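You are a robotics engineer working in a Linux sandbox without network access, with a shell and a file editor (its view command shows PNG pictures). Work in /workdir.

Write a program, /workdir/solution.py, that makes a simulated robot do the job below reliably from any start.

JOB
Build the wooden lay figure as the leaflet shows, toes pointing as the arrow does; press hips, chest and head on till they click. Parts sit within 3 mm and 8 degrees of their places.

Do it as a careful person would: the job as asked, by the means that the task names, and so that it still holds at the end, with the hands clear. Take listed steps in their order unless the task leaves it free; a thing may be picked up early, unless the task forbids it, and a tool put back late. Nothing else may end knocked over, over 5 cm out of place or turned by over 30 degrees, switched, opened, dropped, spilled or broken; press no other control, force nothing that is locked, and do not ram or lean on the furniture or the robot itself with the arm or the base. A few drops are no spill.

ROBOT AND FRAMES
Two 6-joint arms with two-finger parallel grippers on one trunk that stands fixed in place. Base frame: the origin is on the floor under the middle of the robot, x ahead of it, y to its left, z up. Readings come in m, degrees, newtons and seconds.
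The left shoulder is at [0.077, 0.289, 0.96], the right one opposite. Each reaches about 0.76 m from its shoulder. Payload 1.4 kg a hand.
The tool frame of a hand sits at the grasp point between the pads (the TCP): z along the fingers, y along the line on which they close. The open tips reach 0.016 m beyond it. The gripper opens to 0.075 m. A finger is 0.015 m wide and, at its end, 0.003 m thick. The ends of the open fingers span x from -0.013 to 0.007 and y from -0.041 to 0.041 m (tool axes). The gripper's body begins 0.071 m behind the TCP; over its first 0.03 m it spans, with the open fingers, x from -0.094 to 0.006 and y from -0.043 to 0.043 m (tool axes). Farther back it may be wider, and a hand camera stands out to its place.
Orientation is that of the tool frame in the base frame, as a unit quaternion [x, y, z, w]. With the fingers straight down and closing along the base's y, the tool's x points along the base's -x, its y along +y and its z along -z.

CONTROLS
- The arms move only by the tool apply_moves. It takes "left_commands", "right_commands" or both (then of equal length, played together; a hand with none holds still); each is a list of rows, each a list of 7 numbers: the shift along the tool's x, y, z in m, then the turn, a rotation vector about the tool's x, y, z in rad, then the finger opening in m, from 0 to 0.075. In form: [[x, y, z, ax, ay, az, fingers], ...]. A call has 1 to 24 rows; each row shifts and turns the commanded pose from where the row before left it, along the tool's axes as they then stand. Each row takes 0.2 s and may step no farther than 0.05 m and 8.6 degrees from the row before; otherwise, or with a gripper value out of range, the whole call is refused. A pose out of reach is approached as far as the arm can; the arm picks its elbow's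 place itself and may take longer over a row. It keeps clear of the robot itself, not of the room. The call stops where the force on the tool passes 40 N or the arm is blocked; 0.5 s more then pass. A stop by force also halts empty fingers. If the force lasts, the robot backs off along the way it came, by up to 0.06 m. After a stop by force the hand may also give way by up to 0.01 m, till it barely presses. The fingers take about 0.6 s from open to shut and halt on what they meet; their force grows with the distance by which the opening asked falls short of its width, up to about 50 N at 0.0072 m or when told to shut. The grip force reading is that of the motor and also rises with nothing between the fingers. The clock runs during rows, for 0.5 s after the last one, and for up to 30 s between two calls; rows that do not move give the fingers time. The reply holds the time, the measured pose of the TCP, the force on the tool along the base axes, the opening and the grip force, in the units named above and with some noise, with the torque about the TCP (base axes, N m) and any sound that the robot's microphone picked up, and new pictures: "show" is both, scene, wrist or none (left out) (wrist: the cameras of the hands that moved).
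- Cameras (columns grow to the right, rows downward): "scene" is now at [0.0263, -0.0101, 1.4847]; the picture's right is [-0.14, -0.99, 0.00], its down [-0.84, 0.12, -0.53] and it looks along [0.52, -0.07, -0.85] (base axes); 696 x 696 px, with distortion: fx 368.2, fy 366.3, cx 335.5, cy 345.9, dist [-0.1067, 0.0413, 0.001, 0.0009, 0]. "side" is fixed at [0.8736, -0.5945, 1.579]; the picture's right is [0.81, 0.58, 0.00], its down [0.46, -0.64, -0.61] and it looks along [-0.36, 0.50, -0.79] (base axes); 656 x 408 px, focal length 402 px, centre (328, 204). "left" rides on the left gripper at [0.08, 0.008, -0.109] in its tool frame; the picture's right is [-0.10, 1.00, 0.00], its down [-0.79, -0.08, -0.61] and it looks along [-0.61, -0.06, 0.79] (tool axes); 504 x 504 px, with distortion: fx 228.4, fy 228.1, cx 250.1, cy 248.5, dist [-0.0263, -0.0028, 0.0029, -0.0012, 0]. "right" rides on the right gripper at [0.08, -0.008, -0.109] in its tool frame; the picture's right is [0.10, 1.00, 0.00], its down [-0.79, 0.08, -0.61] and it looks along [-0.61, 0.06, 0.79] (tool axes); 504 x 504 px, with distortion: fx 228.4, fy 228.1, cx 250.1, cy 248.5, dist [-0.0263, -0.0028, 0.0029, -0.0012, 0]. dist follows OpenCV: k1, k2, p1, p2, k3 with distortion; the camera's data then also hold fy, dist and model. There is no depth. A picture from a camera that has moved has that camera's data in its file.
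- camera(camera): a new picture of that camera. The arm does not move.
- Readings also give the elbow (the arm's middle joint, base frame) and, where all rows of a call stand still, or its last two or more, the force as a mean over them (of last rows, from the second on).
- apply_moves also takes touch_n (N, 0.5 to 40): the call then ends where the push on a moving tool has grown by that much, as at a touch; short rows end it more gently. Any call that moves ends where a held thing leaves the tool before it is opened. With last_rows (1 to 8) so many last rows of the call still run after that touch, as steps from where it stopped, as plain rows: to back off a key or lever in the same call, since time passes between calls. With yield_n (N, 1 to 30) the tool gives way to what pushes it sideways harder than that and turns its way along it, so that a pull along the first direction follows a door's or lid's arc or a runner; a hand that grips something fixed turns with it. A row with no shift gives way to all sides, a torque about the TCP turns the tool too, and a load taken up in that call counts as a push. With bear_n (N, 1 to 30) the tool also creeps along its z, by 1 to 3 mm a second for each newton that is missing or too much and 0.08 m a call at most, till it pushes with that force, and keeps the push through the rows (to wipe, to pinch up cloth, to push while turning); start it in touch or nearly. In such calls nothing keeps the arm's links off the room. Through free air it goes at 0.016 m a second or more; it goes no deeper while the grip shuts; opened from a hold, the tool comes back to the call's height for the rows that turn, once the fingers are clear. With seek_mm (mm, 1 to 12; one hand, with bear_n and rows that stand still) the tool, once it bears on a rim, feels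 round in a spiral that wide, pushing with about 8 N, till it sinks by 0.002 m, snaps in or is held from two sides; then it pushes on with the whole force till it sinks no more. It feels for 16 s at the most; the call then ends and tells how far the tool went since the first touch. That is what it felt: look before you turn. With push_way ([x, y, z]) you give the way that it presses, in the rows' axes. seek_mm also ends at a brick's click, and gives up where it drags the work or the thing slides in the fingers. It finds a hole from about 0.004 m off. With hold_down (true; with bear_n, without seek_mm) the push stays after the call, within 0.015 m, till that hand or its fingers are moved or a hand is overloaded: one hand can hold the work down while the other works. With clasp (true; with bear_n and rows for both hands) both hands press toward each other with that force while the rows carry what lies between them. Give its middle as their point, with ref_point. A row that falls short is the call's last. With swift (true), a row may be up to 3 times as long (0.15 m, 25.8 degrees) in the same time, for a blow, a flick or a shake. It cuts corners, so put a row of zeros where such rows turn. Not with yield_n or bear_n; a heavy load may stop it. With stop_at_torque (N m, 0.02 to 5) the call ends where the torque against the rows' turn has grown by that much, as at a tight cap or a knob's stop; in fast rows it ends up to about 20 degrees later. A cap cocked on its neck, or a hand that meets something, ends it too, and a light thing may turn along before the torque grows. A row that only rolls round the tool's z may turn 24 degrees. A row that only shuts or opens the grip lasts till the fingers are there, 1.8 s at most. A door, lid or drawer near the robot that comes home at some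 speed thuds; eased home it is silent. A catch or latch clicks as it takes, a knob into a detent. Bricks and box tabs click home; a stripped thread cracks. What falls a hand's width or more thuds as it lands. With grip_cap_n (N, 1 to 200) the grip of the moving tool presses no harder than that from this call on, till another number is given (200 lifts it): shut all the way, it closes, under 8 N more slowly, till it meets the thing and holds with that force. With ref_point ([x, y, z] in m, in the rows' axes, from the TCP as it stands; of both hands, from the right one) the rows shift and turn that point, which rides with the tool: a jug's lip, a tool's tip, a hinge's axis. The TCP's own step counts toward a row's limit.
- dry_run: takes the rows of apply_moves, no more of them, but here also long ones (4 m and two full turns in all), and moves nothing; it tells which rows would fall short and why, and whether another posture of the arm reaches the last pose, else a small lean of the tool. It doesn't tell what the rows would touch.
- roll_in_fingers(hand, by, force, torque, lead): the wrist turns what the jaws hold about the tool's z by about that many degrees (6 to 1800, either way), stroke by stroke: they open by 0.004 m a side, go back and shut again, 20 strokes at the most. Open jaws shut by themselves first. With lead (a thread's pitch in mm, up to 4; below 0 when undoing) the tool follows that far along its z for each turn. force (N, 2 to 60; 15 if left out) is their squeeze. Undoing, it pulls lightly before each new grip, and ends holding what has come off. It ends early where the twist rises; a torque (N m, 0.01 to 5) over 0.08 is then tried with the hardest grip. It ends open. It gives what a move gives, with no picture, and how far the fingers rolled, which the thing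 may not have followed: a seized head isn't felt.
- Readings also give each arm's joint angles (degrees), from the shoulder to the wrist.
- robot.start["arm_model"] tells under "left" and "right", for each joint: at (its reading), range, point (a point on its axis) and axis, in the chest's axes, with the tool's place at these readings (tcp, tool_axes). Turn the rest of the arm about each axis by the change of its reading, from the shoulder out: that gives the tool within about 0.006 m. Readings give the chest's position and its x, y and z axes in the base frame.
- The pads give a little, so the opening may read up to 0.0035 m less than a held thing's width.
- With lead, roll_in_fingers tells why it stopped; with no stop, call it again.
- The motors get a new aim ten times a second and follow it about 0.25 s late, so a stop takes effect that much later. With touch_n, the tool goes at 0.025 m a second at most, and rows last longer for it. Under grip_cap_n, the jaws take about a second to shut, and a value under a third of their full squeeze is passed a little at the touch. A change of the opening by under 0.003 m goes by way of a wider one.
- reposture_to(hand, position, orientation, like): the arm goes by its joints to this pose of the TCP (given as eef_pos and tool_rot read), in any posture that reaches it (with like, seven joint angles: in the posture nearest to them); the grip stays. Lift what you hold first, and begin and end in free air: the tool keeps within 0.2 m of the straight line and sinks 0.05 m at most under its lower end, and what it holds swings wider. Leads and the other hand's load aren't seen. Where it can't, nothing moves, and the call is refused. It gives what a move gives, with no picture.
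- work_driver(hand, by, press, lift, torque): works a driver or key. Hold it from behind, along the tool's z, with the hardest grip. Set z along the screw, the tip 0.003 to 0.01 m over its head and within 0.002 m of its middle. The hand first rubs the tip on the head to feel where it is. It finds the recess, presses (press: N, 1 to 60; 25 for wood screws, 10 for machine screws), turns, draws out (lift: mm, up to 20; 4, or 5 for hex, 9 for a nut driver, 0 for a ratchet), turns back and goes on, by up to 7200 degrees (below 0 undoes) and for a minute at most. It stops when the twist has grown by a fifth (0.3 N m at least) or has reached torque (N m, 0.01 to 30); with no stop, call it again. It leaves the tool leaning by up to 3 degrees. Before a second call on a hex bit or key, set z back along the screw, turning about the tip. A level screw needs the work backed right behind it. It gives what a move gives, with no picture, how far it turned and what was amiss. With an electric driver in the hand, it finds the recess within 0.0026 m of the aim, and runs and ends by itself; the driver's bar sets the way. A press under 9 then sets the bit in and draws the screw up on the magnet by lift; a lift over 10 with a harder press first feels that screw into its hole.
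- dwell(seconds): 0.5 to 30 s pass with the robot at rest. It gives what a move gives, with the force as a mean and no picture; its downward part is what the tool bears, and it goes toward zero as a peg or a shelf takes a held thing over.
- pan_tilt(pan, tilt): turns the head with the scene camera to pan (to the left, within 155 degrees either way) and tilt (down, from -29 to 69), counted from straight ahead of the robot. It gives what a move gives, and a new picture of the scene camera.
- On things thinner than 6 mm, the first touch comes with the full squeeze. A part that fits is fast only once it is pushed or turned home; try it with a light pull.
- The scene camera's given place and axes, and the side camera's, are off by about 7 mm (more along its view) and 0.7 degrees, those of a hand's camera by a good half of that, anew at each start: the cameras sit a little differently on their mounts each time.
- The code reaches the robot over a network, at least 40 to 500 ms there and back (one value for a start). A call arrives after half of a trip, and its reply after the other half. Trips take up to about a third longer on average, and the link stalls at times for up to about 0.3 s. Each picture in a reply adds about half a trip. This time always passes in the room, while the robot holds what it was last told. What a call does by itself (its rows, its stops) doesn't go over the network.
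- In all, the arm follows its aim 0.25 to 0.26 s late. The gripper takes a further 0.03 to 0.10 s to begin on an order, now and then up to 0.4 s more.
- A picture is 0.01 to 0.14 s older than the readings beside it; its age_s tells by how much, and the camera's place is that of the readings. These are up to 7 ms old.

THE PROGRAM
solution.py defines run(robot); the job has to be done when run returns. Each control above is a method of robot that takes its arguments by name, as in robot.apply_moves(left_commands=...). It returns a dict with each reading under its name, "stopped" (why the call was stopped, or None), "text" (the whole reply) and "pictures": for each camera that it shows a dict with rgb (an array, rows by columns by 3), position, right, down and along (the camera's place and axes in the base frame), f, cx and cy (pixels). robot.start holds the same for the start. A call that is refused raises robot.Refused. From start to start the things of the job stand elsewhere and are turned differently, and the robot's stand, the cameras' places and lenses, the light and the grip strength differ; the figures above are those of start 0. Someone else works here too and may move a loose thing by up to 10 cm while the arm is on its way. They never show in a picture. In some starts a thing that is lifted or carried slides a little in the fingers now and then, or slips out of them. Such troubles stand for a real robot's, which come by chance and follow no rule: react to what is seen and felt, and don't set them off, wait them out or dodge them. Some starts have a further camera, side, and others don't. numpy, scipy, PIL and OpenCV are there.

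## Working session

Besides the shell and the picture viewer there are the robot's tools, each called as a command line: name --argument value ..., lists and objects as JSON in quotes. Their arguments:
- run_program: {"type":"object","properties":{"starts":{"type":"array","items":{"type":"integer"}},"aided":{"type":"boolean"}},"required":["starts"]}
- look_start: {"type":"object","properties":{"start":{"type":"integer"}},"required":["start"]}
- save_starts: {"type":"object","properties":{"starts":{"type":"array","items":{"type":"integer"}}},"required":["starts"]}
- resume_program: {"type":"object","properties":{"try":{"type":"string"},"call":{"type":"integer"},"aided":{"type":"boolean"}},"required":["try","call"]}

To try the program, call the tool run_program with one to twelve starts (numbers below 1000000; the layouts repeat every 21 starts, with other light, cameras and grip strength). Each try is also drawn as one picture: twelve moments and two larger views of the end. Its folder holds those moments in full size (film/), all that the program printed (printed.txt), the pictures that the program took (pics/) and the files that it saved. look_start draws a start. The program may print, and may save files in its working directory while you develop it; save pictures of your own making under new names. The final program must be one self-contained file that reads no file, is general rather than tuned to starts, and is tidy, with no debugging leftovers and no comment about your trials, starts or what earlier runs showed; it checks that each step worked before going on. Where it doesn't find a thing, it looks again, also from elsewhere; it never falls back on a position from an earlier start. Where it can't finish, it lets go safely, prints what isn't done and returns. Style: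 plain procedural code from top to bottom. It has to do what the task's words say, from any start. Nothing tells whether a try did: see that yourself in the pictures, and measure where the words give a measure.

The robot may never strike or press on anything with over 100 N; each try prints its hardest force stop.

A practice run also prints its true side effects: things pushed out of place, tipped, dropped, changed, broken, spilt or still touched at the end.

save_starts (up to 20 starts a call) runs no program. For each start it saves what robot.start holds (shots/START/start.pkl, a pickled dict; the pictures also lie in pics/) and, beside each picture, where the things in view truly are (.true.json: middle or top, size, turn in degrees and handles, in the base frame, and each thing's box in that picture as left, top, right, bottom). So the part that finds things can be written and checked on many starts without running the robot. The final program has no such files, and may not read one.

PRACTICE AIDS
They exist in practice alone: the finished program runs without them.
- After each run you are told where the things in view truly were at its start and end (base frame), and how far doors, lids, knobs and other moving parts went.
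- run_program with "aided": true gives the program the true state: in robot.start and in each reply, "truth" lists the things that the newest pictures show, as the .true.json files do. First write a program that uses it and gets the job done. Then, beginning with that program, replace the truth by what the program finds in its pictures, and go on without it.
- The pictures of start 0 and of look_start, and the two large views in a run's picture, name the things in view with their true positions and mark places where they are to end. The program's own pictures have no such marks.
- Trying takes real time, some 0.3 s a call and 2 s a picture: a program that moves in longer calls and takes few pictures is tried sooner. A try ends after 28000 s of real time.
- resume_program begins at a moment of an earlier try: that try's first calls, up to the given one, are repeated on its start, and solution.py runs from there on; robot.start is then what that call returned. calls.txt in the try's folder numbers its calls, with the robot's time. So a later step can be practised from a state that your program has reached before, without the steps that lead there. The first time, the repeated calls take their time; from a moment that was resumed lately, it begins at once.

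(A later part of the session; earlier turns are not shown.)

run_program --starts '[93,94,95,96,97,98,99,100,101,102,103,104]' --aided false

```text
start 93: the program ran to its end; ended at 1947 s after 808 calls; force stops 0; side effects: none; picture: runs/039_start93/film.png
truly, at the start (base frame, m): figure stand middle [0.499, 0.048, 0.82], turned -172.0 degrees; waist ball middle [0.325, -0.368, 0.746], turned -108.0 degrees; wooden foot middle [0.348, -0.017, 0.745], turned 179.0 degrees; wooden shin middle [0.56, 0.195, 0.763], turned 52.0 degrees; knee ball middle [0.378, 0.195, 0.746], turned 43.0 degrees; wooden thigh middle [0.543, 0.335, 0.766], turned -105.0 degrees; wooden upper arm middle [0.365, 0.081, 0.76], turned -66.0 degrees; wooden forearm middle [0.446, -0.328, 0.756], turned -170.0 degrees; wooden hand middle [0.469, -0.448, 0.745], turned -160.0 degrees; wooden foot middle [0.333, 0.314, 0.745], turned -51.0 degrees; wooden shin middle [0.507, 0.147, 0.763], turned -111.0 degrees; knee ball middle [0.551, 0.412, 0.746], turned -5.0 degrees; wooden thigh middle [0.595, 0.296, 0.766], turned 106.0 degrees; wooden upper arm middle [0.537, -0.168, 0.76], turned 27.0 degrees; wooden forearm middle [0.355, -0.122, 0.756], turned -144.0 degrees; wooden hand middle [0.633, -0.092, 0.753], turned 81.0 degrees
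truly, at the end (base frame, m): figure stand middle [0.412, 0.005, 0.82], turned 94.0 degrees; waist ball middle [0.412, 0.005, 0.926], turned 17.0 degrees; wooden foot middle [0.423, -0.013, 0.765], turned 93.0 degrees; wooden shin middle [0.414, -0.013, 0.796], turned 68.0 degrees; knee ball middle [0.414, -0.013, 0.828], turned 11.0 degrees; wooden thigh middle [0.411, 0.023, 0.862], turned -154.0 degrees; wooden upper arm middle [0.408, 0.052, 1.002], turned -12.0 degrees; wooden forearm middle [0.418, -0.06, 1.036], turned -164.0 degrees; wooden hand middle [0.419, -0.075, 1.064], turned -86.0 degrees; wooden foot middle [0.42, 0.024, 0.765], turned 93.0 degrees; wooden shin middle [0.411, 0.023, 0.796], turned -159.0 degrees; knee ball middle [0.411, 0.023, 0.828], turned -79.0 degrees; wooden thigh middle [0.414, -0.013, 0.862], turned 26.0 degrees; wooden upper arm middle [0.416, -0.042, 1.002], turned 52.0 degrees; wooden forearm middle [0.407, 0.07, 1.036], turned -84.0 degrees; wooden hand middle [0.405, 0.085, 1.064], turned 96.0 degrees
Setback: the foot is held too awkwardly
Setback: the foot is not where it should be
The figure is built.

start 94: the program ran to its end; ended at 2208 s after 916 calls; force stops 0; side effects: none; picture: runs/039_start94/film.png
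truly, at the start (base frame, m): figure stand middle [0.419, -0.057, 0.82], turned -133.0 degrees; waist ball middle [0.408, -0.51, 0.74], turned 68.0 degrees; wooden foot middle [0.579, -0.049, 0.745], turned -50.0 degrees; wooden shin middle [0.611, -0.114, 0.763], turned -31.0 degrees; knee ball middle [0.497, 0.119, 0.746], turned 149.0 degrees; wooden thigh middle [0.439, 0.199, 0.766], turned -127.0 degrees; wooden upper arm middle [0.502, 0.068, 0.76], turned -170.0 degrees; wooden forearm middle [0.497, -0.344, 0.756], turned -162.0 degrees; wooden hand middle [0.63, -0.212, 0.753], turned -144.0 degrees; wooden foot middle [0.555, 0.027, 0.745], turned -163.0 degrees; wooden shin middle [0.618, 0.212, 0.763], turned -95.0 degrees; knee ball middle [0.506, 0.325, 0.746], turned 180.0 degrees; wooden thigh middle [0.542, 0.194, 0.766], turned 162.0 degrees; wooden upper arm middle [0.627, -0.176, 0.76], turned 119.0 degrees; wooden forearm middle [0.381, -0.46, 0.756], turned -3.0 degrees; wooden hand middle [0.476, -0.507, 0.745], turned -153.0 degrees
truly, at the end (base frame, m): figure stand middle [0.412, -0.003, 0.82], turned -90.0 degrees; waist ball middle [0.412, -0.002, 0.926], turned -118.0 degrees; wooden foot middle [0.403, -0.02, 0.765], turned -91.0 degrees; wooden shin middle [0.412, -0.021, 0.796], turned 0.0 degrees; knee ball middle [0.412, -0.021, 0.828], turned 159.0 degrees; wooden thigh middle [0.412, -0.021, 0.862], turned -142.0 degrees; wooden upper arm middle [0.412, 0.045, 1.002], turned 178.0 degrees; wooden forearm middle [0.412, -0.068, 1.036], turned -157.0 degrees; wooden hand middle [0.412, -0.083, 1.064], turned -86.0 degrees; wooden foot middle [0.403, 0.015, 0.765], turned -89.0 degrees; wooden shin middle [0.413, 0.015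, 0.796], turned -96.0 degrees; knee ball middle [0.412, 0.016, 0.828], turned 105.0 degrees; wooden thigh middle [0.412, 0.016, 0.862], turned 130.0 degrees; wooden upper arm middle [0.412, -0.05, 1.002], turned 124.0 degrees; wooden forearm middle [0.413, 0.063, 1.036], turned 74.0 degrees; wooden hand middle [0.413, 0.078, 1.064], turned -86.0 degrees
Setback: the knee jams on its rod
Setback: the waist is held too awkwardly
Setback: the waist is not where it should be
Setback: the fingers did not shut on the waist
The figure is built.

start 95: the program ran to its end; ended at 2093 s after 872 calls; force stops 0; side effects: none; picture: runs/039_start95/film.png
truly, at the start (base frame, m): figure stand middle [0.575, -0.12, 0.82], turned -180.0 degrees; waist ball middle [0.607, -0.582, 0.737], turned -65.0 degrees; wooden foot middle [0.381, 0.269, 0.745], turned 55.0 degrees; wooden shin middle [0.4, -0.178, 0.763], turned 178.0 degrees; knee ball middle [0.446, -0.073, 0.746], turned -123.0 degrees; wooden thigh middle [0.563, 0.18, 0.766], turned 20.0 degrees; wooden upper arm middle [0.593, -0.335, 0.76], turned 143.0 degrees; wooden forearm middle [0.444, -0.158, 0.756], turned 4.0 degrees; wooden hand middle [0.458, -0.363, 0.753], turned 96.0 degrees; wooden foot middle [0.674, -0.215, 0.745], turned -10.0 degrees; wooden shin middle [0.453, -0.119, 0.763], turned 152.0 degrees; knee ball middle [0.625, 0.124, 0.746], turned -36.0 degrees; wooden thigh middle [0.404, 0.084, 0.766], turned -72.0 degrees; wooden upper arm middle [0.615, -0.494, 0.76], turned -15.0 degrees; wooden forearm middle [0.366, -0.514, 0.756], turned -3.0 degrees; wooden hand middle [0.368, -0.378, 0.753], turned -104.0 degrees
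truly, at the end (base frame, m): figure stand middle [0.423, -0.015, 0.82], turned -91.0 degrees; waist ball middle [0.422, -0.015, 0.926], turned -6.0 degrees; wooden foot middle [0.414, 0.003, 0.765], turned -88.0 degrees; wooden shin middle [0.423, 0.003, 0.796], turned -142.0 degrees; knee ball middle [0.423, -0.032, 0.828], turned -119.0 degrees; wooden thigh middle [0.423, 0.004, 0.862], turned -15.0 degrees; wooden upper arm middle [0.423, 0.032, 1.002], turned -160.0 degrees; wooden forearm middle [0.423, 0.051, 1.035], turned 4.0 degrees; wooden hand middle [0.423, 0.066, 1.064], turned 89.0 degrees; wooden foot middle [0.414, -0.032, 0.765], turned -95.0 degrees; wooden shin middle [0.422, -0.033, 0.796], turned 136.0 degrees; wooden thigh middle [0.423, -0.033, 0.862], turned -66.0 degrees; wooden upper arm middle [0.422, -0.062, 1.002], turned 8.0 degrees; wooden forearm middle [0.422, -0.08, 1.036], turned 23.0 degrees; wooden hand middle [0.422, -0.095, 1.064], turned 89.0 degrees; hip block middle [0.423, -0.015, 0.918], turned 89.0 degrees
Setback: the fingers do not get to the foot
Setback: the knee jams on its rod
The figure is built.

start 96: the program ran to its end; ended at 2038 s after 796 calls; force stops 0; side effects: lf knee1 on the floor; picture: runs/039_start96/film.png
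truly, at the start (base frame, m): figure stand middle [0.407, 0.089, 0.82], turned 41.0 degrees; waist ball middle [0.542, -0.007, 0.746], turned -72.0 degrees; wooden foot middle [0.514, 0.37, 0.745], turned -157.0 degrees; wooden shin middle [0.43, 0.459, 0.763], turned 109.0 degrees; knee ball middle [0.529, 0.156, 0.746], turned 20.0 degrees; wooden thigh middle [0.497, 0.245, 0.766], turned -83.0 degrees; wooden upper arm middle [0.547, 0.069, 0.76], turned 103.0 degrees; wooden forearm middle [0.399, -0.37, 0.736], turned -2.0 degrees; wooden hand middle [0.679, -0.171, 0.753], turned 49.0 degrees; wooden foot middle [0.41, 0.369, 0.745], turned 29.0 degrees; wooden shin middle [0.33, 0.463, 0.763], turned -179.0 degrees; knee ball middle [0.372, 0.297, 0.746], turned -7.0 degrees; wooden thigh middle [0.46, 0.359, 0.766], turned 145.0 degrees; wooden upper arm middle [0.415, -0.243, 0.76], turned 75.0 degrees; wooden forearm middle [0.436, -0.377, 0.747], turned 164.0 degrees; wooden hand middle [0.521, -0.299, 0.753], turned -55.0 degrees
truly, at the end (base frame, m): figure stand middle [0.4, 0.007, 0.82], turned 89.0 degrees; waist ball middle [0.542, -0.007, 0.746], turned -72.0 degrees; wooden foot middle [0.41, 0.024, 0.765], turned 90.0 degrees; wooden shin middle [0.4, 0.024, 0.796], turned 37.0 degrees; knee ball middle [0.4, 0.024, 0.828], turned -46.0 degrees; wooden thigh middle [0.497, 0.245, 0.766], turned -83.0 degrees; wooden upper arm middle [0.547, 0.069, 0.76], turned 103.0 degrees; wooden forearm middle [0.399, -0.37, 0.736], turned -2.0 degrees; wooden hand middle [0.679, -0.171, 0.753], turned 49.0 degrees; wooden foot middle [0.409, -0.012, 0.765], turned 85.0 degrees; wooden shin middle [0.4, -0.011, 0.796], turned -142.0 degrees; knee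 ball middle [0.121, 0.419, 0.008], turned 37.0 degrees; wooden thigh middle [0.46, 0.359, 0.766], turned 145.0 degrees; wooden upper arm middle [0.415, -0.243, 0.76], turned 75.0 degrees; wooden forearm middle [0.436, -0.377, 0.747], turned 164.0 degrees; wooden hand middle [0.521, -0.299, 0.753], turned -55.0 degrees
Setback: the foot jams on its rod
Setback: the knee jams on its rod
Setback: the knee slipped out of the fingers
Setback: the knee cannot be found
Setback: the knee cannot be found
Setback: the knee cannot be found
Setback: the knee cannot be found
Setback: the knee cannot be found
Setback: the knee cannot be found
Setback: the knee cannot be found
Setback: the knee cannot be found
Setback: the knee cannot be found
Setback: the knee cannot be found
Setback: the knee cannot be found
Setback: the knee cannot be found
Not done: knee: not on; thigh: not on; thigh: not on; hips: not on; waist: not on; chest: not on; head: not on; upper arm: not on; upper arm: not on; forearm: not on; forearm: not on; hand: not on; hand: not on

start 97: the program ran to its end; ended at 1865 s after 776 calls; force stops 0; side effects: none; picture: runs/039_start97/film.png
truly, at the start (base frame, m): figure stand middle [0.424, -0.026, 0.82], turned -85.0 degrees; waist ball middle [0.449, -0.315, 0.746], turned -1.0 degrees; wooden foot middle [0.408, 0.294, 0.745], turned -54.0 degrees; wooden shin middle [0.546, 0.263, 0.763], turned 7.0 degrees; knee ball middle [0.513, 0.382, 0.746], turned -61.0 degrees; wooden thigh middle [0.559, 0.335, 0.766], turned -136.0 degrees; wooden upper arm middle [0.427, 0.152, 0.76], turned 140.0 degrees; wooden forearm middle [0.646, -0.417, 0.756], turned -78.0 degrees; wooden hand middle [0.539, -0.2, 0.753], turned 19.0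 degrees; wooden foot middle [0.476, 0.155, 0.745], turned 138.0 degrees; wooden shin middle [0.556, 0.18, 0.763], turned -73.0 degrees; knee ball middle [0.658, 0.186, 0.746], turned 55.0 degrees; wooden thigh middle [0.605, 0.256, 0.766], turned 24.0 degrees; wooden upper arm middle [0.588, -0.39, 0.76], turned 105.0 degrees; wooden forearm middle [0.428, -0.39, 0.756], turned -116.0 degrees; wooden hand middle [0.655, -0.386, 0.753], turned -25.0 degrees
truly, at the end (base frame, m): figure stand middle [0.433, 0.003, 0.82], turned -90.0 degrees; waist ball middle [0.433, 0.004, 0.926], turned 61.0 degrees; wooden foot middle [0.424, -0.014, 0.765], turned -89.0 degrees; wooden shin middle [0.433, -0.015, 0.796], turned 23.0 degrees; knee ball middle [0.433, 0.021, 0.828], turned -149.0 degrees; wooden thigh middle [0.433, -0.015, 0.862], turned 149.0 degrees; wooden upper arm middle [0.433, 0.05, 1.002], turned 133.0 degrees; wooden forearm middle [0.433, -0.062, 1.036], turned -91.0 degrees; wooden hand middle [0.432, -0.077, 1.064], turned 90.0 degrees; wooden foot middle [0.424, 0.021, 0.765], turned -90.0 degrees; wooden shin middle [0.433, 0.022, 0.796], turned -95.0 degrees; knee ball middle [0.433, -0.015, 0.828], turned 81.0 degrees; wooden thigh middle [0.433, 0.022, 0.862], turned -25.0 degrees; wooden upper arm middle [0.433, -0.044, 1.002], turned 144.0 degrees; wooden forearm middle [0.433, 0.068, 1.035], turned -37.0 degrees; wooden hand middle [0.433, 0.084, 1.064], turned -93.0 degrees
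Setback: the knee jams on its rod
Setback: the knee jams on its rod
The figure is built.

start 98: the program ran to its end; ended at 1858 s after 818 calls; force stops 0; side effects: none; picture: runs/039_start98/film.png
truly, at the start (base frame, m): figure stand middle [0.509, -0.048, 0.82], turned 74.0 degrees; waist ball middle [0.574, -0.458, 0.741], turned 144.0 degrees; wooden foot middle [0.458, 0.065, 0.745], turned 124.0 degrees; wooden shin middle [0.525, 0.291, 0.763], turned 143.0 degrees; knee ball middle [0.309, -0.042, 0.746], turned -16.0 degrees; wooden thigh middle [0.595, 0.077, 0.766], turned -63.0 degrees; wooden upper arm middle [0.457, -0.459, 0.751], turned 8.0 degrees; wooden forearm middle [0.317, -0.175, 0.756], turned -63.0 degrees; wooden hand middle [0.594, -0.413, 0.753], turned 102.0 degrees; wooden foot middle [0.329, 0.138, 0.745], turned 46.0 degrees; wooden shin middle [0.357, 0.062, 0.763], turned 75.0 degrees; knee ball middle [0.553, 0.233, 0.746], turned 79.0 degrees; wooden thigh middle [0.556, 0.153, 0.766], turned -168.0 degrees; wooden upper arm middle [0.599, -0.154, 0.76], turned 53.0 degrees; wooden forearm middle [0.518, -0.379, 0.756], turned 104.0 degrees; wooden hand middle [0.54, -0.174, 0.753], turned -81.0 degrees
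truly, at the end (base frame, m): figure stand middle [0.419, -0.007, 0.82], turned 89.0 degrees; waist ball middle [0.42, -0.007, 0.926], turned -127.0 degrees; wooden foot middle [0.427, -0.025, 0.765], turned 87.0 degrees; wooden shin middle [0.418, -0.025, 0.796], turned 171.0 degrees; knee ball middle [0.418, -0.025, 0.828], turned -17.0 degrees; wooden thigh middle [0.419, -0.025, 0.862], turned -81.0 degrees; wooden upper arm middle [0.419, 0.04, 1.002], turned 90.0 degrees; wooden forearm middle [0.419, 0.058, 1.035], turned -9.0 degrees; wooden hand middle [0.418, -0.087, 1.064], turned -92.0 degrees; wooden foot middle [0.428, 0.011, 0.765], turned 89.0 degrees; wooden shin middle [0.419, 0.011, 0.796], turned 19.0 degrees; knee ball middle [0.419, 0.011, 0.828], turned -4.0 degrees; wooden thigh middle [0.42, 0.011, 0.862], turned 151.0 degrees; wooden upper arm middle [0.419, -0.054, 1.002], turned 56.0 degrees; wooden forearm middle [0.419, -0.072, 1.036], turned 134.0 degrees; wooden hand middle [0.42, 0.074, 1.064], turned -91.0 degrees
Setback: the shin jams on its rod
Setback: the fingers do not get to the knee
Setback: the waist is held too awkwardly
The figure is built.

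start 99: the program ran to its end; ended at 2595 s after 1138 calls; force stops 0; side effects: none; picture: runs/039_start99/film.png
truly, at the start (base frame, m): figure stand middle [0.594, -0.015, 0.82], turned -91.0 degrees; waist ball middle [0.562, -0.406, 0.746], turned -110.0 degrees; wooden foot middle [0.595, 0.192, 0.745], turned 150.0 degrees; wooden shin middle [0.492, 0.404, 0.763], turned -52.0 degrees; knee ball middle [0.472, 0.036, 0.746], turned 164.0 degrees; wooden thigh middle [0.425, 0.185, 0.766], turned -155.0 degrees; wooden upper arm middle [0.694, -0.393, 0.76], turned -81.0 degrees; wooden forearm middle [0.584, -0.159, 0.756], turned 127.0 degrees; wooden hand middle [0.468, -0.403, 0.753], turned -117.0 degrees; wooden foot middle [0.437, 0.388, 0.745], turned -23.0 degrees; wooden shin middle [0.406, 0.028, 0.763], turned -180.0 degrees; knee ball middle [0.607, 0.073, 0.746], turned 26.0 degrees; wooden thigh middle [0.5, 0.191, 0.766], turned -98.0 degrees; wooden upper arm middle [0.399, -0.181, 0.76], turned -8.0 degrees; wooden forearm middle [0.623, -0.177, 0.756], turned 164.0 degrees; wooden hand middle [0.559, -0.098, 0.753], turned -4.0 degrees
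truly, at the end (base frame, m): figure stand middle [0.458, -0.007, 0.82], turned -92.0 degrees; waist ball middle [0.459, -0.007, 0.926], turned -140.0 degrees; wooden foot middle [0.449, -0.025, 0.765], turned -93.0 degrees; wooden shin middle [0.459, 0.011, 0.796], turned 10.0 degrees; knee ball middle [0.459, 0.01, 0.828], turned -115.0 degrees; wooden thigh middle [0.458, -0.025, 0.862], turned -172.0 degrees; wooden upper arm middle [0.456, -0.054, 1.002], turned -96.0 degrees; wooden forearm middle [0.461, 0.058, 1.036], turned -178.0 degrees; wooden hand middle [0.454, -0.088, 1.064], turned -90.0 degrees; wooden foot middle [0.45, 0.011, 0.765], turned -91.0 degrees; wooden shin middle [0.457, -0.025, 0.796], turned 165.0 degrees; knee ball middle [0.458, -0.026, 0.828], turned 19.0 degrees; wooden thigh middle [0.459, 0.011, 0.862], turned -130.0 degrees; wooden upper arm middle [0.46, 0.04, 1.002], turned 35.0 degrees; wooden forearm middle [0.455, -0.072, 1.036], turned 163.0 degrees; wooden hand middle [0.462, 0.073, 1.064], turned 91.0 degrees
Setback: the shin is not where it should be
Setback: the shin is held too awkwardly
Setback: the knee jams on its rod
Setback: the waist is not where it should be
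Setback: the upper arm jams on its rod
Setback: the hand slipped out of the fingers
The figure is built.

start 100: the program ran to its end; ended at 2878 s after 1146 calls; force stops 0; side effects: none; picture: runs/039_start100/film.png
truly, at the start (base frame, m): figure stand middle [0.443, 0.004, 0.82], turned -34.0 degrees; waist ball middle [0.504, -0.155, 0.746], turned -30.0 degrees; wooden foot middle [0.198, 0.12, 0.745], turned 152.0 degrees; wooden shin middle [0.473, 0.2, 0.763], turned 28.0 degrees; knee ball middle [0.527, 0.124, 0.746], turned 30.0 degrees; wooden thigh middle [0.224, 0.074, 0.766], turned -70.0 degrees; wooden upper arm middle [0.622, -0.195, 0.76], turned -114.0 degrees; wooden forearm middle [0.545, -0.036, 0.756], turned 71.0 degrees; wooden hand middle [0.49, -0.196, 0.753], turned 163.0 degrees; wooden foot middle [0.378, 0.095, 0.745], turned 98.0 degrees; wooden shin middle [0.389, 0.21, 0.763], turned 44.0 degrees; knee ball middle [0.572, 0.14, 0.746], turned -157.0 degrees; wooden thigh middle [0.301, 0.025, 0.766], turned 126.0 degrees; wooden upper arm middle [0.77, -0.111, 0.76], turned -57.0 degrees; wooden forearm middle [0.631, -0.274, 0.756], turned -39.0 degrees; wooden hand middle [0.566, -0.156, 0.753], turned 101.0 degrees
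truly, at the end (base frame, m): figure stand middle [0.413, 0.004, 0.82], turned -91.0 degrees; waist ball middle [0.414, 0.004, 0.926], turned -23.0 degrees; wooden foot middle [0.404, 0.022, 0.765], turned -92.0 degrees; wooden shin middle [0.414, 0.022, 0.796], turned -22.0 degrees; knee ball middle [0.413, -0.014, 0.828], turned -15.0 degrees; wooden thigh middle [0.414, 0.022, 0.862], turned -25.0 degrees; wooden upper arm middle [0.414, -0.043, 1.002], turned -105.0 degrees; wooden forearm middle [0.545, -0.036, 0.756], turned 71.0 degrees; wooden hand middle [0.49, -0.196, 0.753], turned 163.0 degrees; wooden foot middle [0.404, -0.015, 0.765], turned -87.0 degrees; wooden shin middle [0.413, -0.014, 0.796], turned 8.0 degrees; knee ball middle [0.414, 0.022, 0.828], turned 150.0 degrees; wooden thigh middle [0.413, -0.015, 0.862], turned 111.0 degrees; wooden upper arm middle [0.772, -0.121, 0.746], turned -115.0 degrees; wooden forearm middle [0.631, -0.274, 0.756], turned -39.0 degrees; wooden hand middle [0.566, -0.156, 0.753], turned 101.0 degrees
Setback: the foot is held too awkwardly
Setback: the foot is held too awkwardly
Setback: the foot is held too awkwardly
Setback: the foot is held too awkwardly
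Setback: the foot is held too awkwardly
Setback: the foot is held too awkwardly
Setback: the foot is held too awkwardly
Setback: the fingers do not get to the foot
Setback: the foot is held too awkwardly
Setback: the foot jams on its rod
Setback: the knee jams on its rod
Setback: the fingers did not shut on the upper arm
Setback: no grip takes the upper arm to its place
Setback: no grip takes the upper arm to its place
Setback: no grip takes the upper arm to its place
Setback: no grip takes the upper arm to its place
Setback: no grip takes the upper arm to its place
Setback: no grip takes the upper arm to its place
Setback: no grip takes the upper arm to its place
Setback: no grip takes the upper arm to its place
Setback: no grip takes the upper arm to its place
Setback: no grip takes the upper arm to its place
Setback: no grip takes the upper arm to its place
Setback: no grip takes the upper arm to its place
Not done: upper arm: not on; forearm: not on; forearm: not on; hand: not on; hand: not on

start 101: the program ran to its end; ended at 2025 s after 870 calls; force stops 0; side effects: none; picture: runs/039_start101/film.png
truly, at the start (base frame, m): figure stand middle [0.513, -0.134, 0.82], turned 80.0 degrees; waist ball middle [0.426, -0.334, 0.746], turned -2.0 degrees; wooden foot middle [0.365, -0.114, 0.745], turned 58.0 degrees; wooden shin middle [0.626, -0.132, 0.763], turned -18.0 degrees; knee ball middle [0.371, 0.033, 0.746], turned -29.0 degrees; wooden thigh middle [0.566, 0.277, 0.766], turned 115.0 degrees; wooden upper arm middle [0.403, -0.045, 0.76], turned 90.0 degrees; wooden forearm middle [0.389, -0.529, 0.756], turned -127.0 degrees; wooden hand middle [0.434, -0.544, 0.753], turned 68.0 degrees; wooden foot middle [0.598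, 0.03, 0.745], turned -25.0 degrees; wooden shin middle [0.645, -0.061, 0.763], turned -76.0 degrees; knee ball middle [0.404, 0.337, 0.737], turned 13.0 degrees; wooden thigh middle [0.58, 0.131, 0.766], turned -121.0 degrees; wooden upper arm middle [0.469, -0.571, 0.751], turned 54.0 degrees; wooden forearm middle [0.579, -0.375, 0.756], turned 112.0 degrees; wooden hand middle [0.436, -0.414, 0.753], turned -56.0 degrees
truly, at the end (base frame, m): figure stand middle [0.412, -0.011, 0.82], turned 91.0 degrees; waist ball middle [0.412, -0.01, 0.926], turned 45.0 degrees; wooden foot middle [0.422, -0.027, 0.765], turned 94.0 degrees; wooden shin middle [0.413, -0.029, 0.796], turned 8.0 degrees; knee ball middle [0.412, 0.008, 0.828], turned 11.0 degrees; wooden thigh middle [0.412, 0.008, 0.862], turned 68.0 degrees; wooden upper arm middle [0.41, 0.036, 1.002], turned 106.0 degrees; wooden forearm middle [0.409, 0.055, 1.036], turned -33.0 degrees; wooden hand middle [0.416, -0.091, 1.064], turned 94.0 degrees; wooden foot middle [0.421, 0.007, 0.765], turned 91.0 degrees; wooden shin middle [0.412, 0.007, 0.796], turned -88.0 degrees; knee ball middle [0.413, -0.029, 0.828], turned -30.0 degrees; wooden thigh middle [0.413, -0.028, 0.862], turned 158.0 degrees; wooden upper arm middle [0.415, -0.058, 1.002], turned 90.0 degrees; wooden forearm middle [0.416, -0.076, 1.036], turned 103.0 degrees; wooden hand middle [0.408, 0.07, 1.064], turned -86.0 degrees
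Setback: the foot is not where it should be
Setback: the fingers do not get to the knee
Setback: the knee jams on its rod
The figure is built.

start 102: the program ran to its end; ended at 1316 s after 501 calls; force stops 15, the hardest at 40 N; side effects: lf knee1 is still touched; picture: runs/039_start102/film.png
truly, at the start (base frame, m): figure stand middle [0.55, 0.104, 0.82], turned 147.0 degrees; waist ball middle [0.48, -0.398, 0.746], turned -31.0 degrees; wooden foot middle [0.409, 0.108, 0.745], turned 179.0 degrees; wooden shin middle [0.351, -0.061, 0.763], turned -148.0 degrees; knee ball middle [0.476, 0.398, 0.746], turned 22.0 degrees; wooden thigh middle [0.533, 0.424, 0.766], turned 56.0 degrees; wooden upper arm middle [0.531, -0.284, 0.76], turned -147.0 degrees; wooden forearm middle [0.361, 0.008, 0.756], turned -104.0 degrees; wooden hand middle [0.64, -0.299, 0.753], turned -81.0 degrees; wooden foot middle [0.625, -0.098, 0.745], turned -45.0 degrees; wooden shin middle [0.413, 0.028, 0.763], turned 154.0 degrees; knee ball middle [0.416, 0.211, 0.746], turned -77.0 degrees; wooden thigh middle [0.393, 0.299, 0.766], turned 158.0 degrees; wooden upper arm middle [0.359, -0.153, 0.76], turned -101.0 degrees; wooden forearm middle [0.396, -0.219, 0.756], turned 72.0 degrees; wooden hand middle [0.512, -0.066, 0.753], turned 12.0 degrees
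truly, at the end (base frame, m): figure stand middle [0.439, 0.004, 0.82], turned 86.0 degrees; waist ball middle [0.48, -0.398, 0.746], turned -31.0 degrees; wooden foot middle [0.447, -0.014, 0.765], turned 91.0 degrees; wooden shin middle [0.441, 0.021, 0.796], turned -153.0 degrees; knee ball middle [0.44, 0.021, 0.828], turned -71.0 degrees; wooden thigh middle [0.533, 0.424, 0.766], turned 56.0 degrees; wooden upper arm middle [0.531, -0.284, 0.76], turned -147.0 degrees; wooden forearm middle [0.481, 0.298, 0.756], turned -70.0 degrees; wooden hand middle [0.64, -0.299, 0.753], turned -81.0 degrees; wooden foot middle [0.449, 0.021, 0.765], turned 85.0 degrees; wooden shin middle [0.437, -0.014, 0.796], turned -146.0 degrees; knee ball middle [0.469, -0.037, 0.896], turned -131.0 degrees; wooden thigh middle [0.393, 0.299, 0.766], turned 158.0 degrees; wooden upper arm middle [0.359, -0.153, 0.76], turned -101.0 degrees; wooden forearm middle [0.396, -0.219, 0.756], turned 72.0 degrees; wooden hand middle [0.46, -0.244, 0.753], turned -60.0 degrees
 readings are from after the stop); the commanded pose is now the measured one
Setback: stopped in row 16 (left hand): the force on the tool passed its limit at 40 N (the readings are from after the stop); the commanded pose is now the measured one
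Setback: stopped in row 18 (left hand): the force on the tool passed its limit at 40 N (the readings are from after the stop); the commanded pose is now the measured one
Setback: stopped in row 16 (left hand): the force on the tool passed its limit at 40 N (the readings are from after the stop); the commanded pose is now the measured one
Setback: stopped in row 18 (left hand): the force on the tool passed its limit at 40 N (the readings are from after the stop); the commanded pose is now the measured one
Setback: stopped in row 14 (left hand): the force on the tool passed its limit at 40 N (the readings are from after the stop); the commanded pose is now the measured one
Setback: stopped in row 14 (left hand): the force on the tool passed its limit at 40 N (the readings are from after the stop); the commanded pose is now the measured one
Setback: stopped in row 18 (left hand): the force on the tool passed its limit at 40 N (the readings are from after the stop); the commanded pose is now the measured one
Setback: stopped in row 15 (left hand): the force on the tool passed its limit at 40 N (the readings are from after the stop); the commanded pose is now the measured one
Setback: stopped in row 15 (left hand): the force on the tool passed its limit at 40 N (the readings are from after the stop); the commanded pose is now the measured one
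Setback: stopped in row 17 (left hand): the force on the tool passed its limit at 40 N (the readings are from after the stop); the commanded pose is now the measured one
Setback: stopped in row 18 (left hand): the force on the tool passed its limit at 40 N (the readings are from after the stop); the commanded pose is now the measured one
Setback: stopped in row 14 (left hand): the force on the tool passed its limit at 40 N (the readings are from after the stop); the commanded pose is now the measured one
Setback: stopped in row 18 (left hand): the force on the tool passed its limit at 40 N (the readings are from after the stop); the commanded pose is now the measured one
Not done: knee: not on; thigh: not on; thigh: not on; hips: not on; waist: not on; chest: not on; head: not on; upper arm: not on; upper arm: not on; forearm: not on; forearm: not on; hand: not on; hand: not on

start 103: the program ran to its end; ended at 2769 s after 1010 calls; force stops 0; side effects: none; picture: runs/039_start103/film.png
truly, at the start (base frame, m): figure stand middle [0.581, -0.057, 0.82], turned 175.0 degrees; waist ball middle [0.735, -0.102, 0.746], turned 132.0 degrees; wooden foot middle [0.675, 0.13, 0.745], turned -175.0 degrees; wooden shin middle [0.406, -0.035, 0.763], turned -158.0 degrees; knee ball middle [0.439, 0.053, 0.746], turned -26.0 degrees; wooden thigh middle [0.488, 0.366, 0.766], turned -7.0 degrees; wooden upper arm middle [0.467, -0.381, 0.76], turned 131.0 degrees; wooden forearm middle [0.577, -0.397, 0.756], turned 110.0 degrees; wooden hand middle [0.496, -0.201, 0.753], turned -34.0 degrees; wooden foot middle [0.622, 0.132, 0.745], turned -127.0 degrees; wooden shin middle [0.514, 0.258, 0.763], turned 80.0 degrees; knee ball middle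 [0.676, 0.212, 0.746], turned -74.0 degrees; wooden thigh middle [0.44, 0.155, 0.766], turned 1.0 degrees; wooden upper arm middle [0.421, -0.139, 0.76], turned 122.0 degrees; wooden forearm middle [0.438, -0.203, 0.756], turned -77.0 degrees; wooden hand middle [0.553, -0.35, 0.753], turned 33.0 degrees
truly, at the end (base frame, m): figure stand middle [0.451, -0.009, 0.82], turned -91.0 degrees; waist ball middle [0.451, -0.01, 0.926], turned 144.0 degrees; wooden foot middle [0.442, -0.027, 0.765], turned -91.0 degrees; wooden shin middle [0.451, -0.027, 0.796], turned -126.0 degrees; knee ball middle [0.451, 0.009, 0.828], turned 10.0 degrees; wooden thigh middle [0.451, 0.008, 0.862], turned -60.0 degrees; wooden upper arm middle [0.451, -0.056, 1.002], turned -175.0 degrees; wooden forearm middle [0.45, -0.074, 1.036], turned -179.0 degrees; wooden hand middle [0.451, 0.071, 1.064], turned -94.0 degrees; wooden foot middle [0.442, 0.009, 0.765], turned -91.0 degrees; wooden shin middle [0.451, 0.009, 0.796], turned -25.0 degrees; knee ball middle [0.451, -0.027, 0.828], turned -70.0 degrees; wooden thigh middle [0.451, -0.027, 0.862], turned -14.0 degrees; wooden upper arm middle [0.451, 0.038, 1.002], turned 122.0 degrees; wooden forearm middle [0.451, 0.056, 1.036], turned -43.0 degrees; wooden hand middle [0.451, -0.089, 1.064], turned 89.0 degrees
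Setback: the shin jams on its rod
Setback: the knee jams on its rod
Setback: the chest slipped out of the fingers
Setback: stopped in row 1 (right hand): the held thing left the tool; the commanded pose is now the measured one
The figure is built.

start 104: the program ran to its end; ended at 2180 s after 795 calls; force stops 0; side effects: none; picture: runs/039_start104/film.png
truly, at the start (base frame, m): figure stand middle [0.521, 0.04, 0.82], turned 165.0 degrees; waist ball middle [0.645, 0.049, 0.746], turned 10.0 degrees; wooden foot middle [0.574, 0.316, 0.745], turned -138.0 degrees; wooden shin middle [0.378, 0.351, 0.763], turned -84.0 degrees; knee ball middle [0.414, 0.002, 0.746], turned 87.0 degrees; wooden thigh middle [0.642, 0.308, 0.766], turned 65.0 degrees; wooden upper arm middle [0.502, -0.199, 0.76], turned -121.0 degrees; wooden forearm middle [0.379, -0.284, 0.756], turned -30.0 degrees; wooden hand middle [0.369, -0.082, 0.753], turned -51.0 degrees; wooden foot middle [0.588, 0.381, 0.745], turned 94.0 degrees; wooden shin middle [0.406, 0.442, 0.763], turned -85.0 degrees; knee ball middle [0.427, 0.41, 0.746], turned 41.0 degrees; wooden thigh middle [0.358, 0.306, 0.766], turned -10.0 degrees; wooden upper arm middle [0.438, -0.154, 0.76], turned -141.0 degrees; wooden forearm middle [0.377, 0.01, 0.756], turned 7.0 degrees; wooden hand middle [0.628, -0.01, 0.753], turned 72.0 degrees
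truly, at the end (base frame, m): figure stand middle [0.426, 0.009, 0.82], turned 87.0 degrees; waist ball middle [0.426, 0.009, 0.926], turned -10.0 degrees; wooden foot middle [0.434, -0.01, 0.765], turned 85.0 degrees; wooden shin middle [0.424, -0.009, 0.796], turned 47.0 degrees; knee ball middle [0.425, -0.009, 0.828], turned 125.0 degrees; wooden thigh middle [0.427, 0.027, 0.862], turned 31.0 degrees; wooden upper arm middle [0.423, -0.038, 1.002], turned -159.0 degrees; wooden forearm middle [0.423, -0.056, 1.036], turned 36.0 degrees; wooden hand middle [0.43, 0.089, 1.064], turned -92.0 degrees; wooden foot middle [0.436, 0.026, 0.765], turned 88.0 degrees; wooden shin middle [0.427, 0.027, 0.796], turned -101.0 degrees; knee ball middle [0.426, 0.027, 0.828], turned -56.0 degrees; wooden thigh middle [0.425, -0.01, 0.862], turned -42.0 degrees; wooden upper arm middle [0.428, 0.056, 1.002], turned -91.0 degrees; wooden forearm middle [0.429, 0.074, 1.036], turned 40.0 degrees; wooden hand middle [0.422, -0.071, 1.064], turned 87.0 degrees
Setback: the knee is held too awkwardly
Setback: the shin jams on its rod
The figure is built.
```

```bash
cd /workdir; head -c 900 runs/039_start102/printed.txt; echo; wc -l runs/039_start102/calls.txt; sed -n '380,450p' runs/039_start102/calls.txt | cut -c1-200
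```

```text
Setback: the fingers do not get to the hips
Setback: the fingers do not get to the hips
Setback: the left arm did not arrive
Setback: the knee jams on its rod
Setback: the fingers do not get to the knee
Setback: stopped in row 10 (left hand): the force on the tool passed its limit at 40 N (the readings are from after the stop); the commanded pose is now the measured one
Setback: stopped in row 19 (left hand): the force on the tool passed its limit at 40 N (the readings are from after the stop); the commanded pose is now the measured one
Setback: stopped in row 16 (left hand): the force on the tool passed its limit at 40 N (the readings are from after the stop); the commanded pose is now the measured one
Setback: stopped in row 18 (left hand): the force on the tool passed its limit at 40 N (the readings are from after the stop); the commanded pose is now the measured one
Setback: stopped 
501 runs/039_start102/calls.txt
380 978.2 s apply_moves
381 981.1 s apply_moves
382 983.3 s apply_moves
383 984.3 s apply_moves
384 989.4 s apply_moves
385 990.4 s apply_moves
386 991.4 s apply_moves
387 994.6 s apply_moves
388 997.2 s apply_moves
389 998.2 s apply_moves
390 1001.4 s apply_moves
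391 1003.2 s apply_moves
392 1005.4 s apply_moves
393 1007.5 s apply_moves
394 1009.5 s apply_moves
395 1010.5 s apply_moves
396 1014.5 s apply_moves
397 1017.7 s apply_moves
398 1020.9 s apply_moves
399 1024.1 s apply_moves
400 1027.3 s apply_moves
401 1028.6 s apply_moves
402 1031.6 s apply_moves
403 1032.6 s apply_moves
404 1041.3 s apply_moves
405 1047.2 s apply_moves
406 1048.2 s apply_moves
407 1051.5 s apply_moves
408 1054.1 s apply_moves
409 1055.1 s apply_moves
410 1058.3 s apply_moves
411 1061.5 s apply_moves
412 1063.5 s apply_moves
413 1066.3 s apply_moves
414 1067.3 s apply_moves
415 1071.7 s apply_moves
416 1075.2 s apply_moves
417 1076.2 s apply_moves
418 1079.1 s apply_moves
419 1081.7 s apply_moves
420 1082.8 s apply_moves
421 1085.5 s apply_moves
422 1087.3 s apply_moves
423 1089.2 s apply_moves
424 1091.0 s apply_moves
425 1093.2 s apply_moves
426 1095.4 s apply_moves
427 1096.4 s apply_moves
428 1101.2 s apply_moves
429 1104.4 s apply_moves
430 1107.6 s apply_moves
431 1109.2 s apply_moves
432 1110.4 s apply_moves
433 1113.5 s apply_moves
434 1118.5 s apply_moves
435 1122.0 s apply_moves
436 1123.0 s apply_moves
437 1124.3 s reposture_to
438 1125.3 s reposture_to
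439 1129.6 s apply_moves
440 1135.2 s apply_moves
441 1136.2 s apply_moves
442 1143.2 s apply_moves
443 1151.6 s apply_moves
444 1152.6 s apply_moves
445 1156.0 s apply_moves
446 1158.6 s apply_moves
447 1159.6 s apply_moves
448 1162.5 s apply_moves
449 1164.5 s apply_moves
450 1166.5 s apply_moves
```

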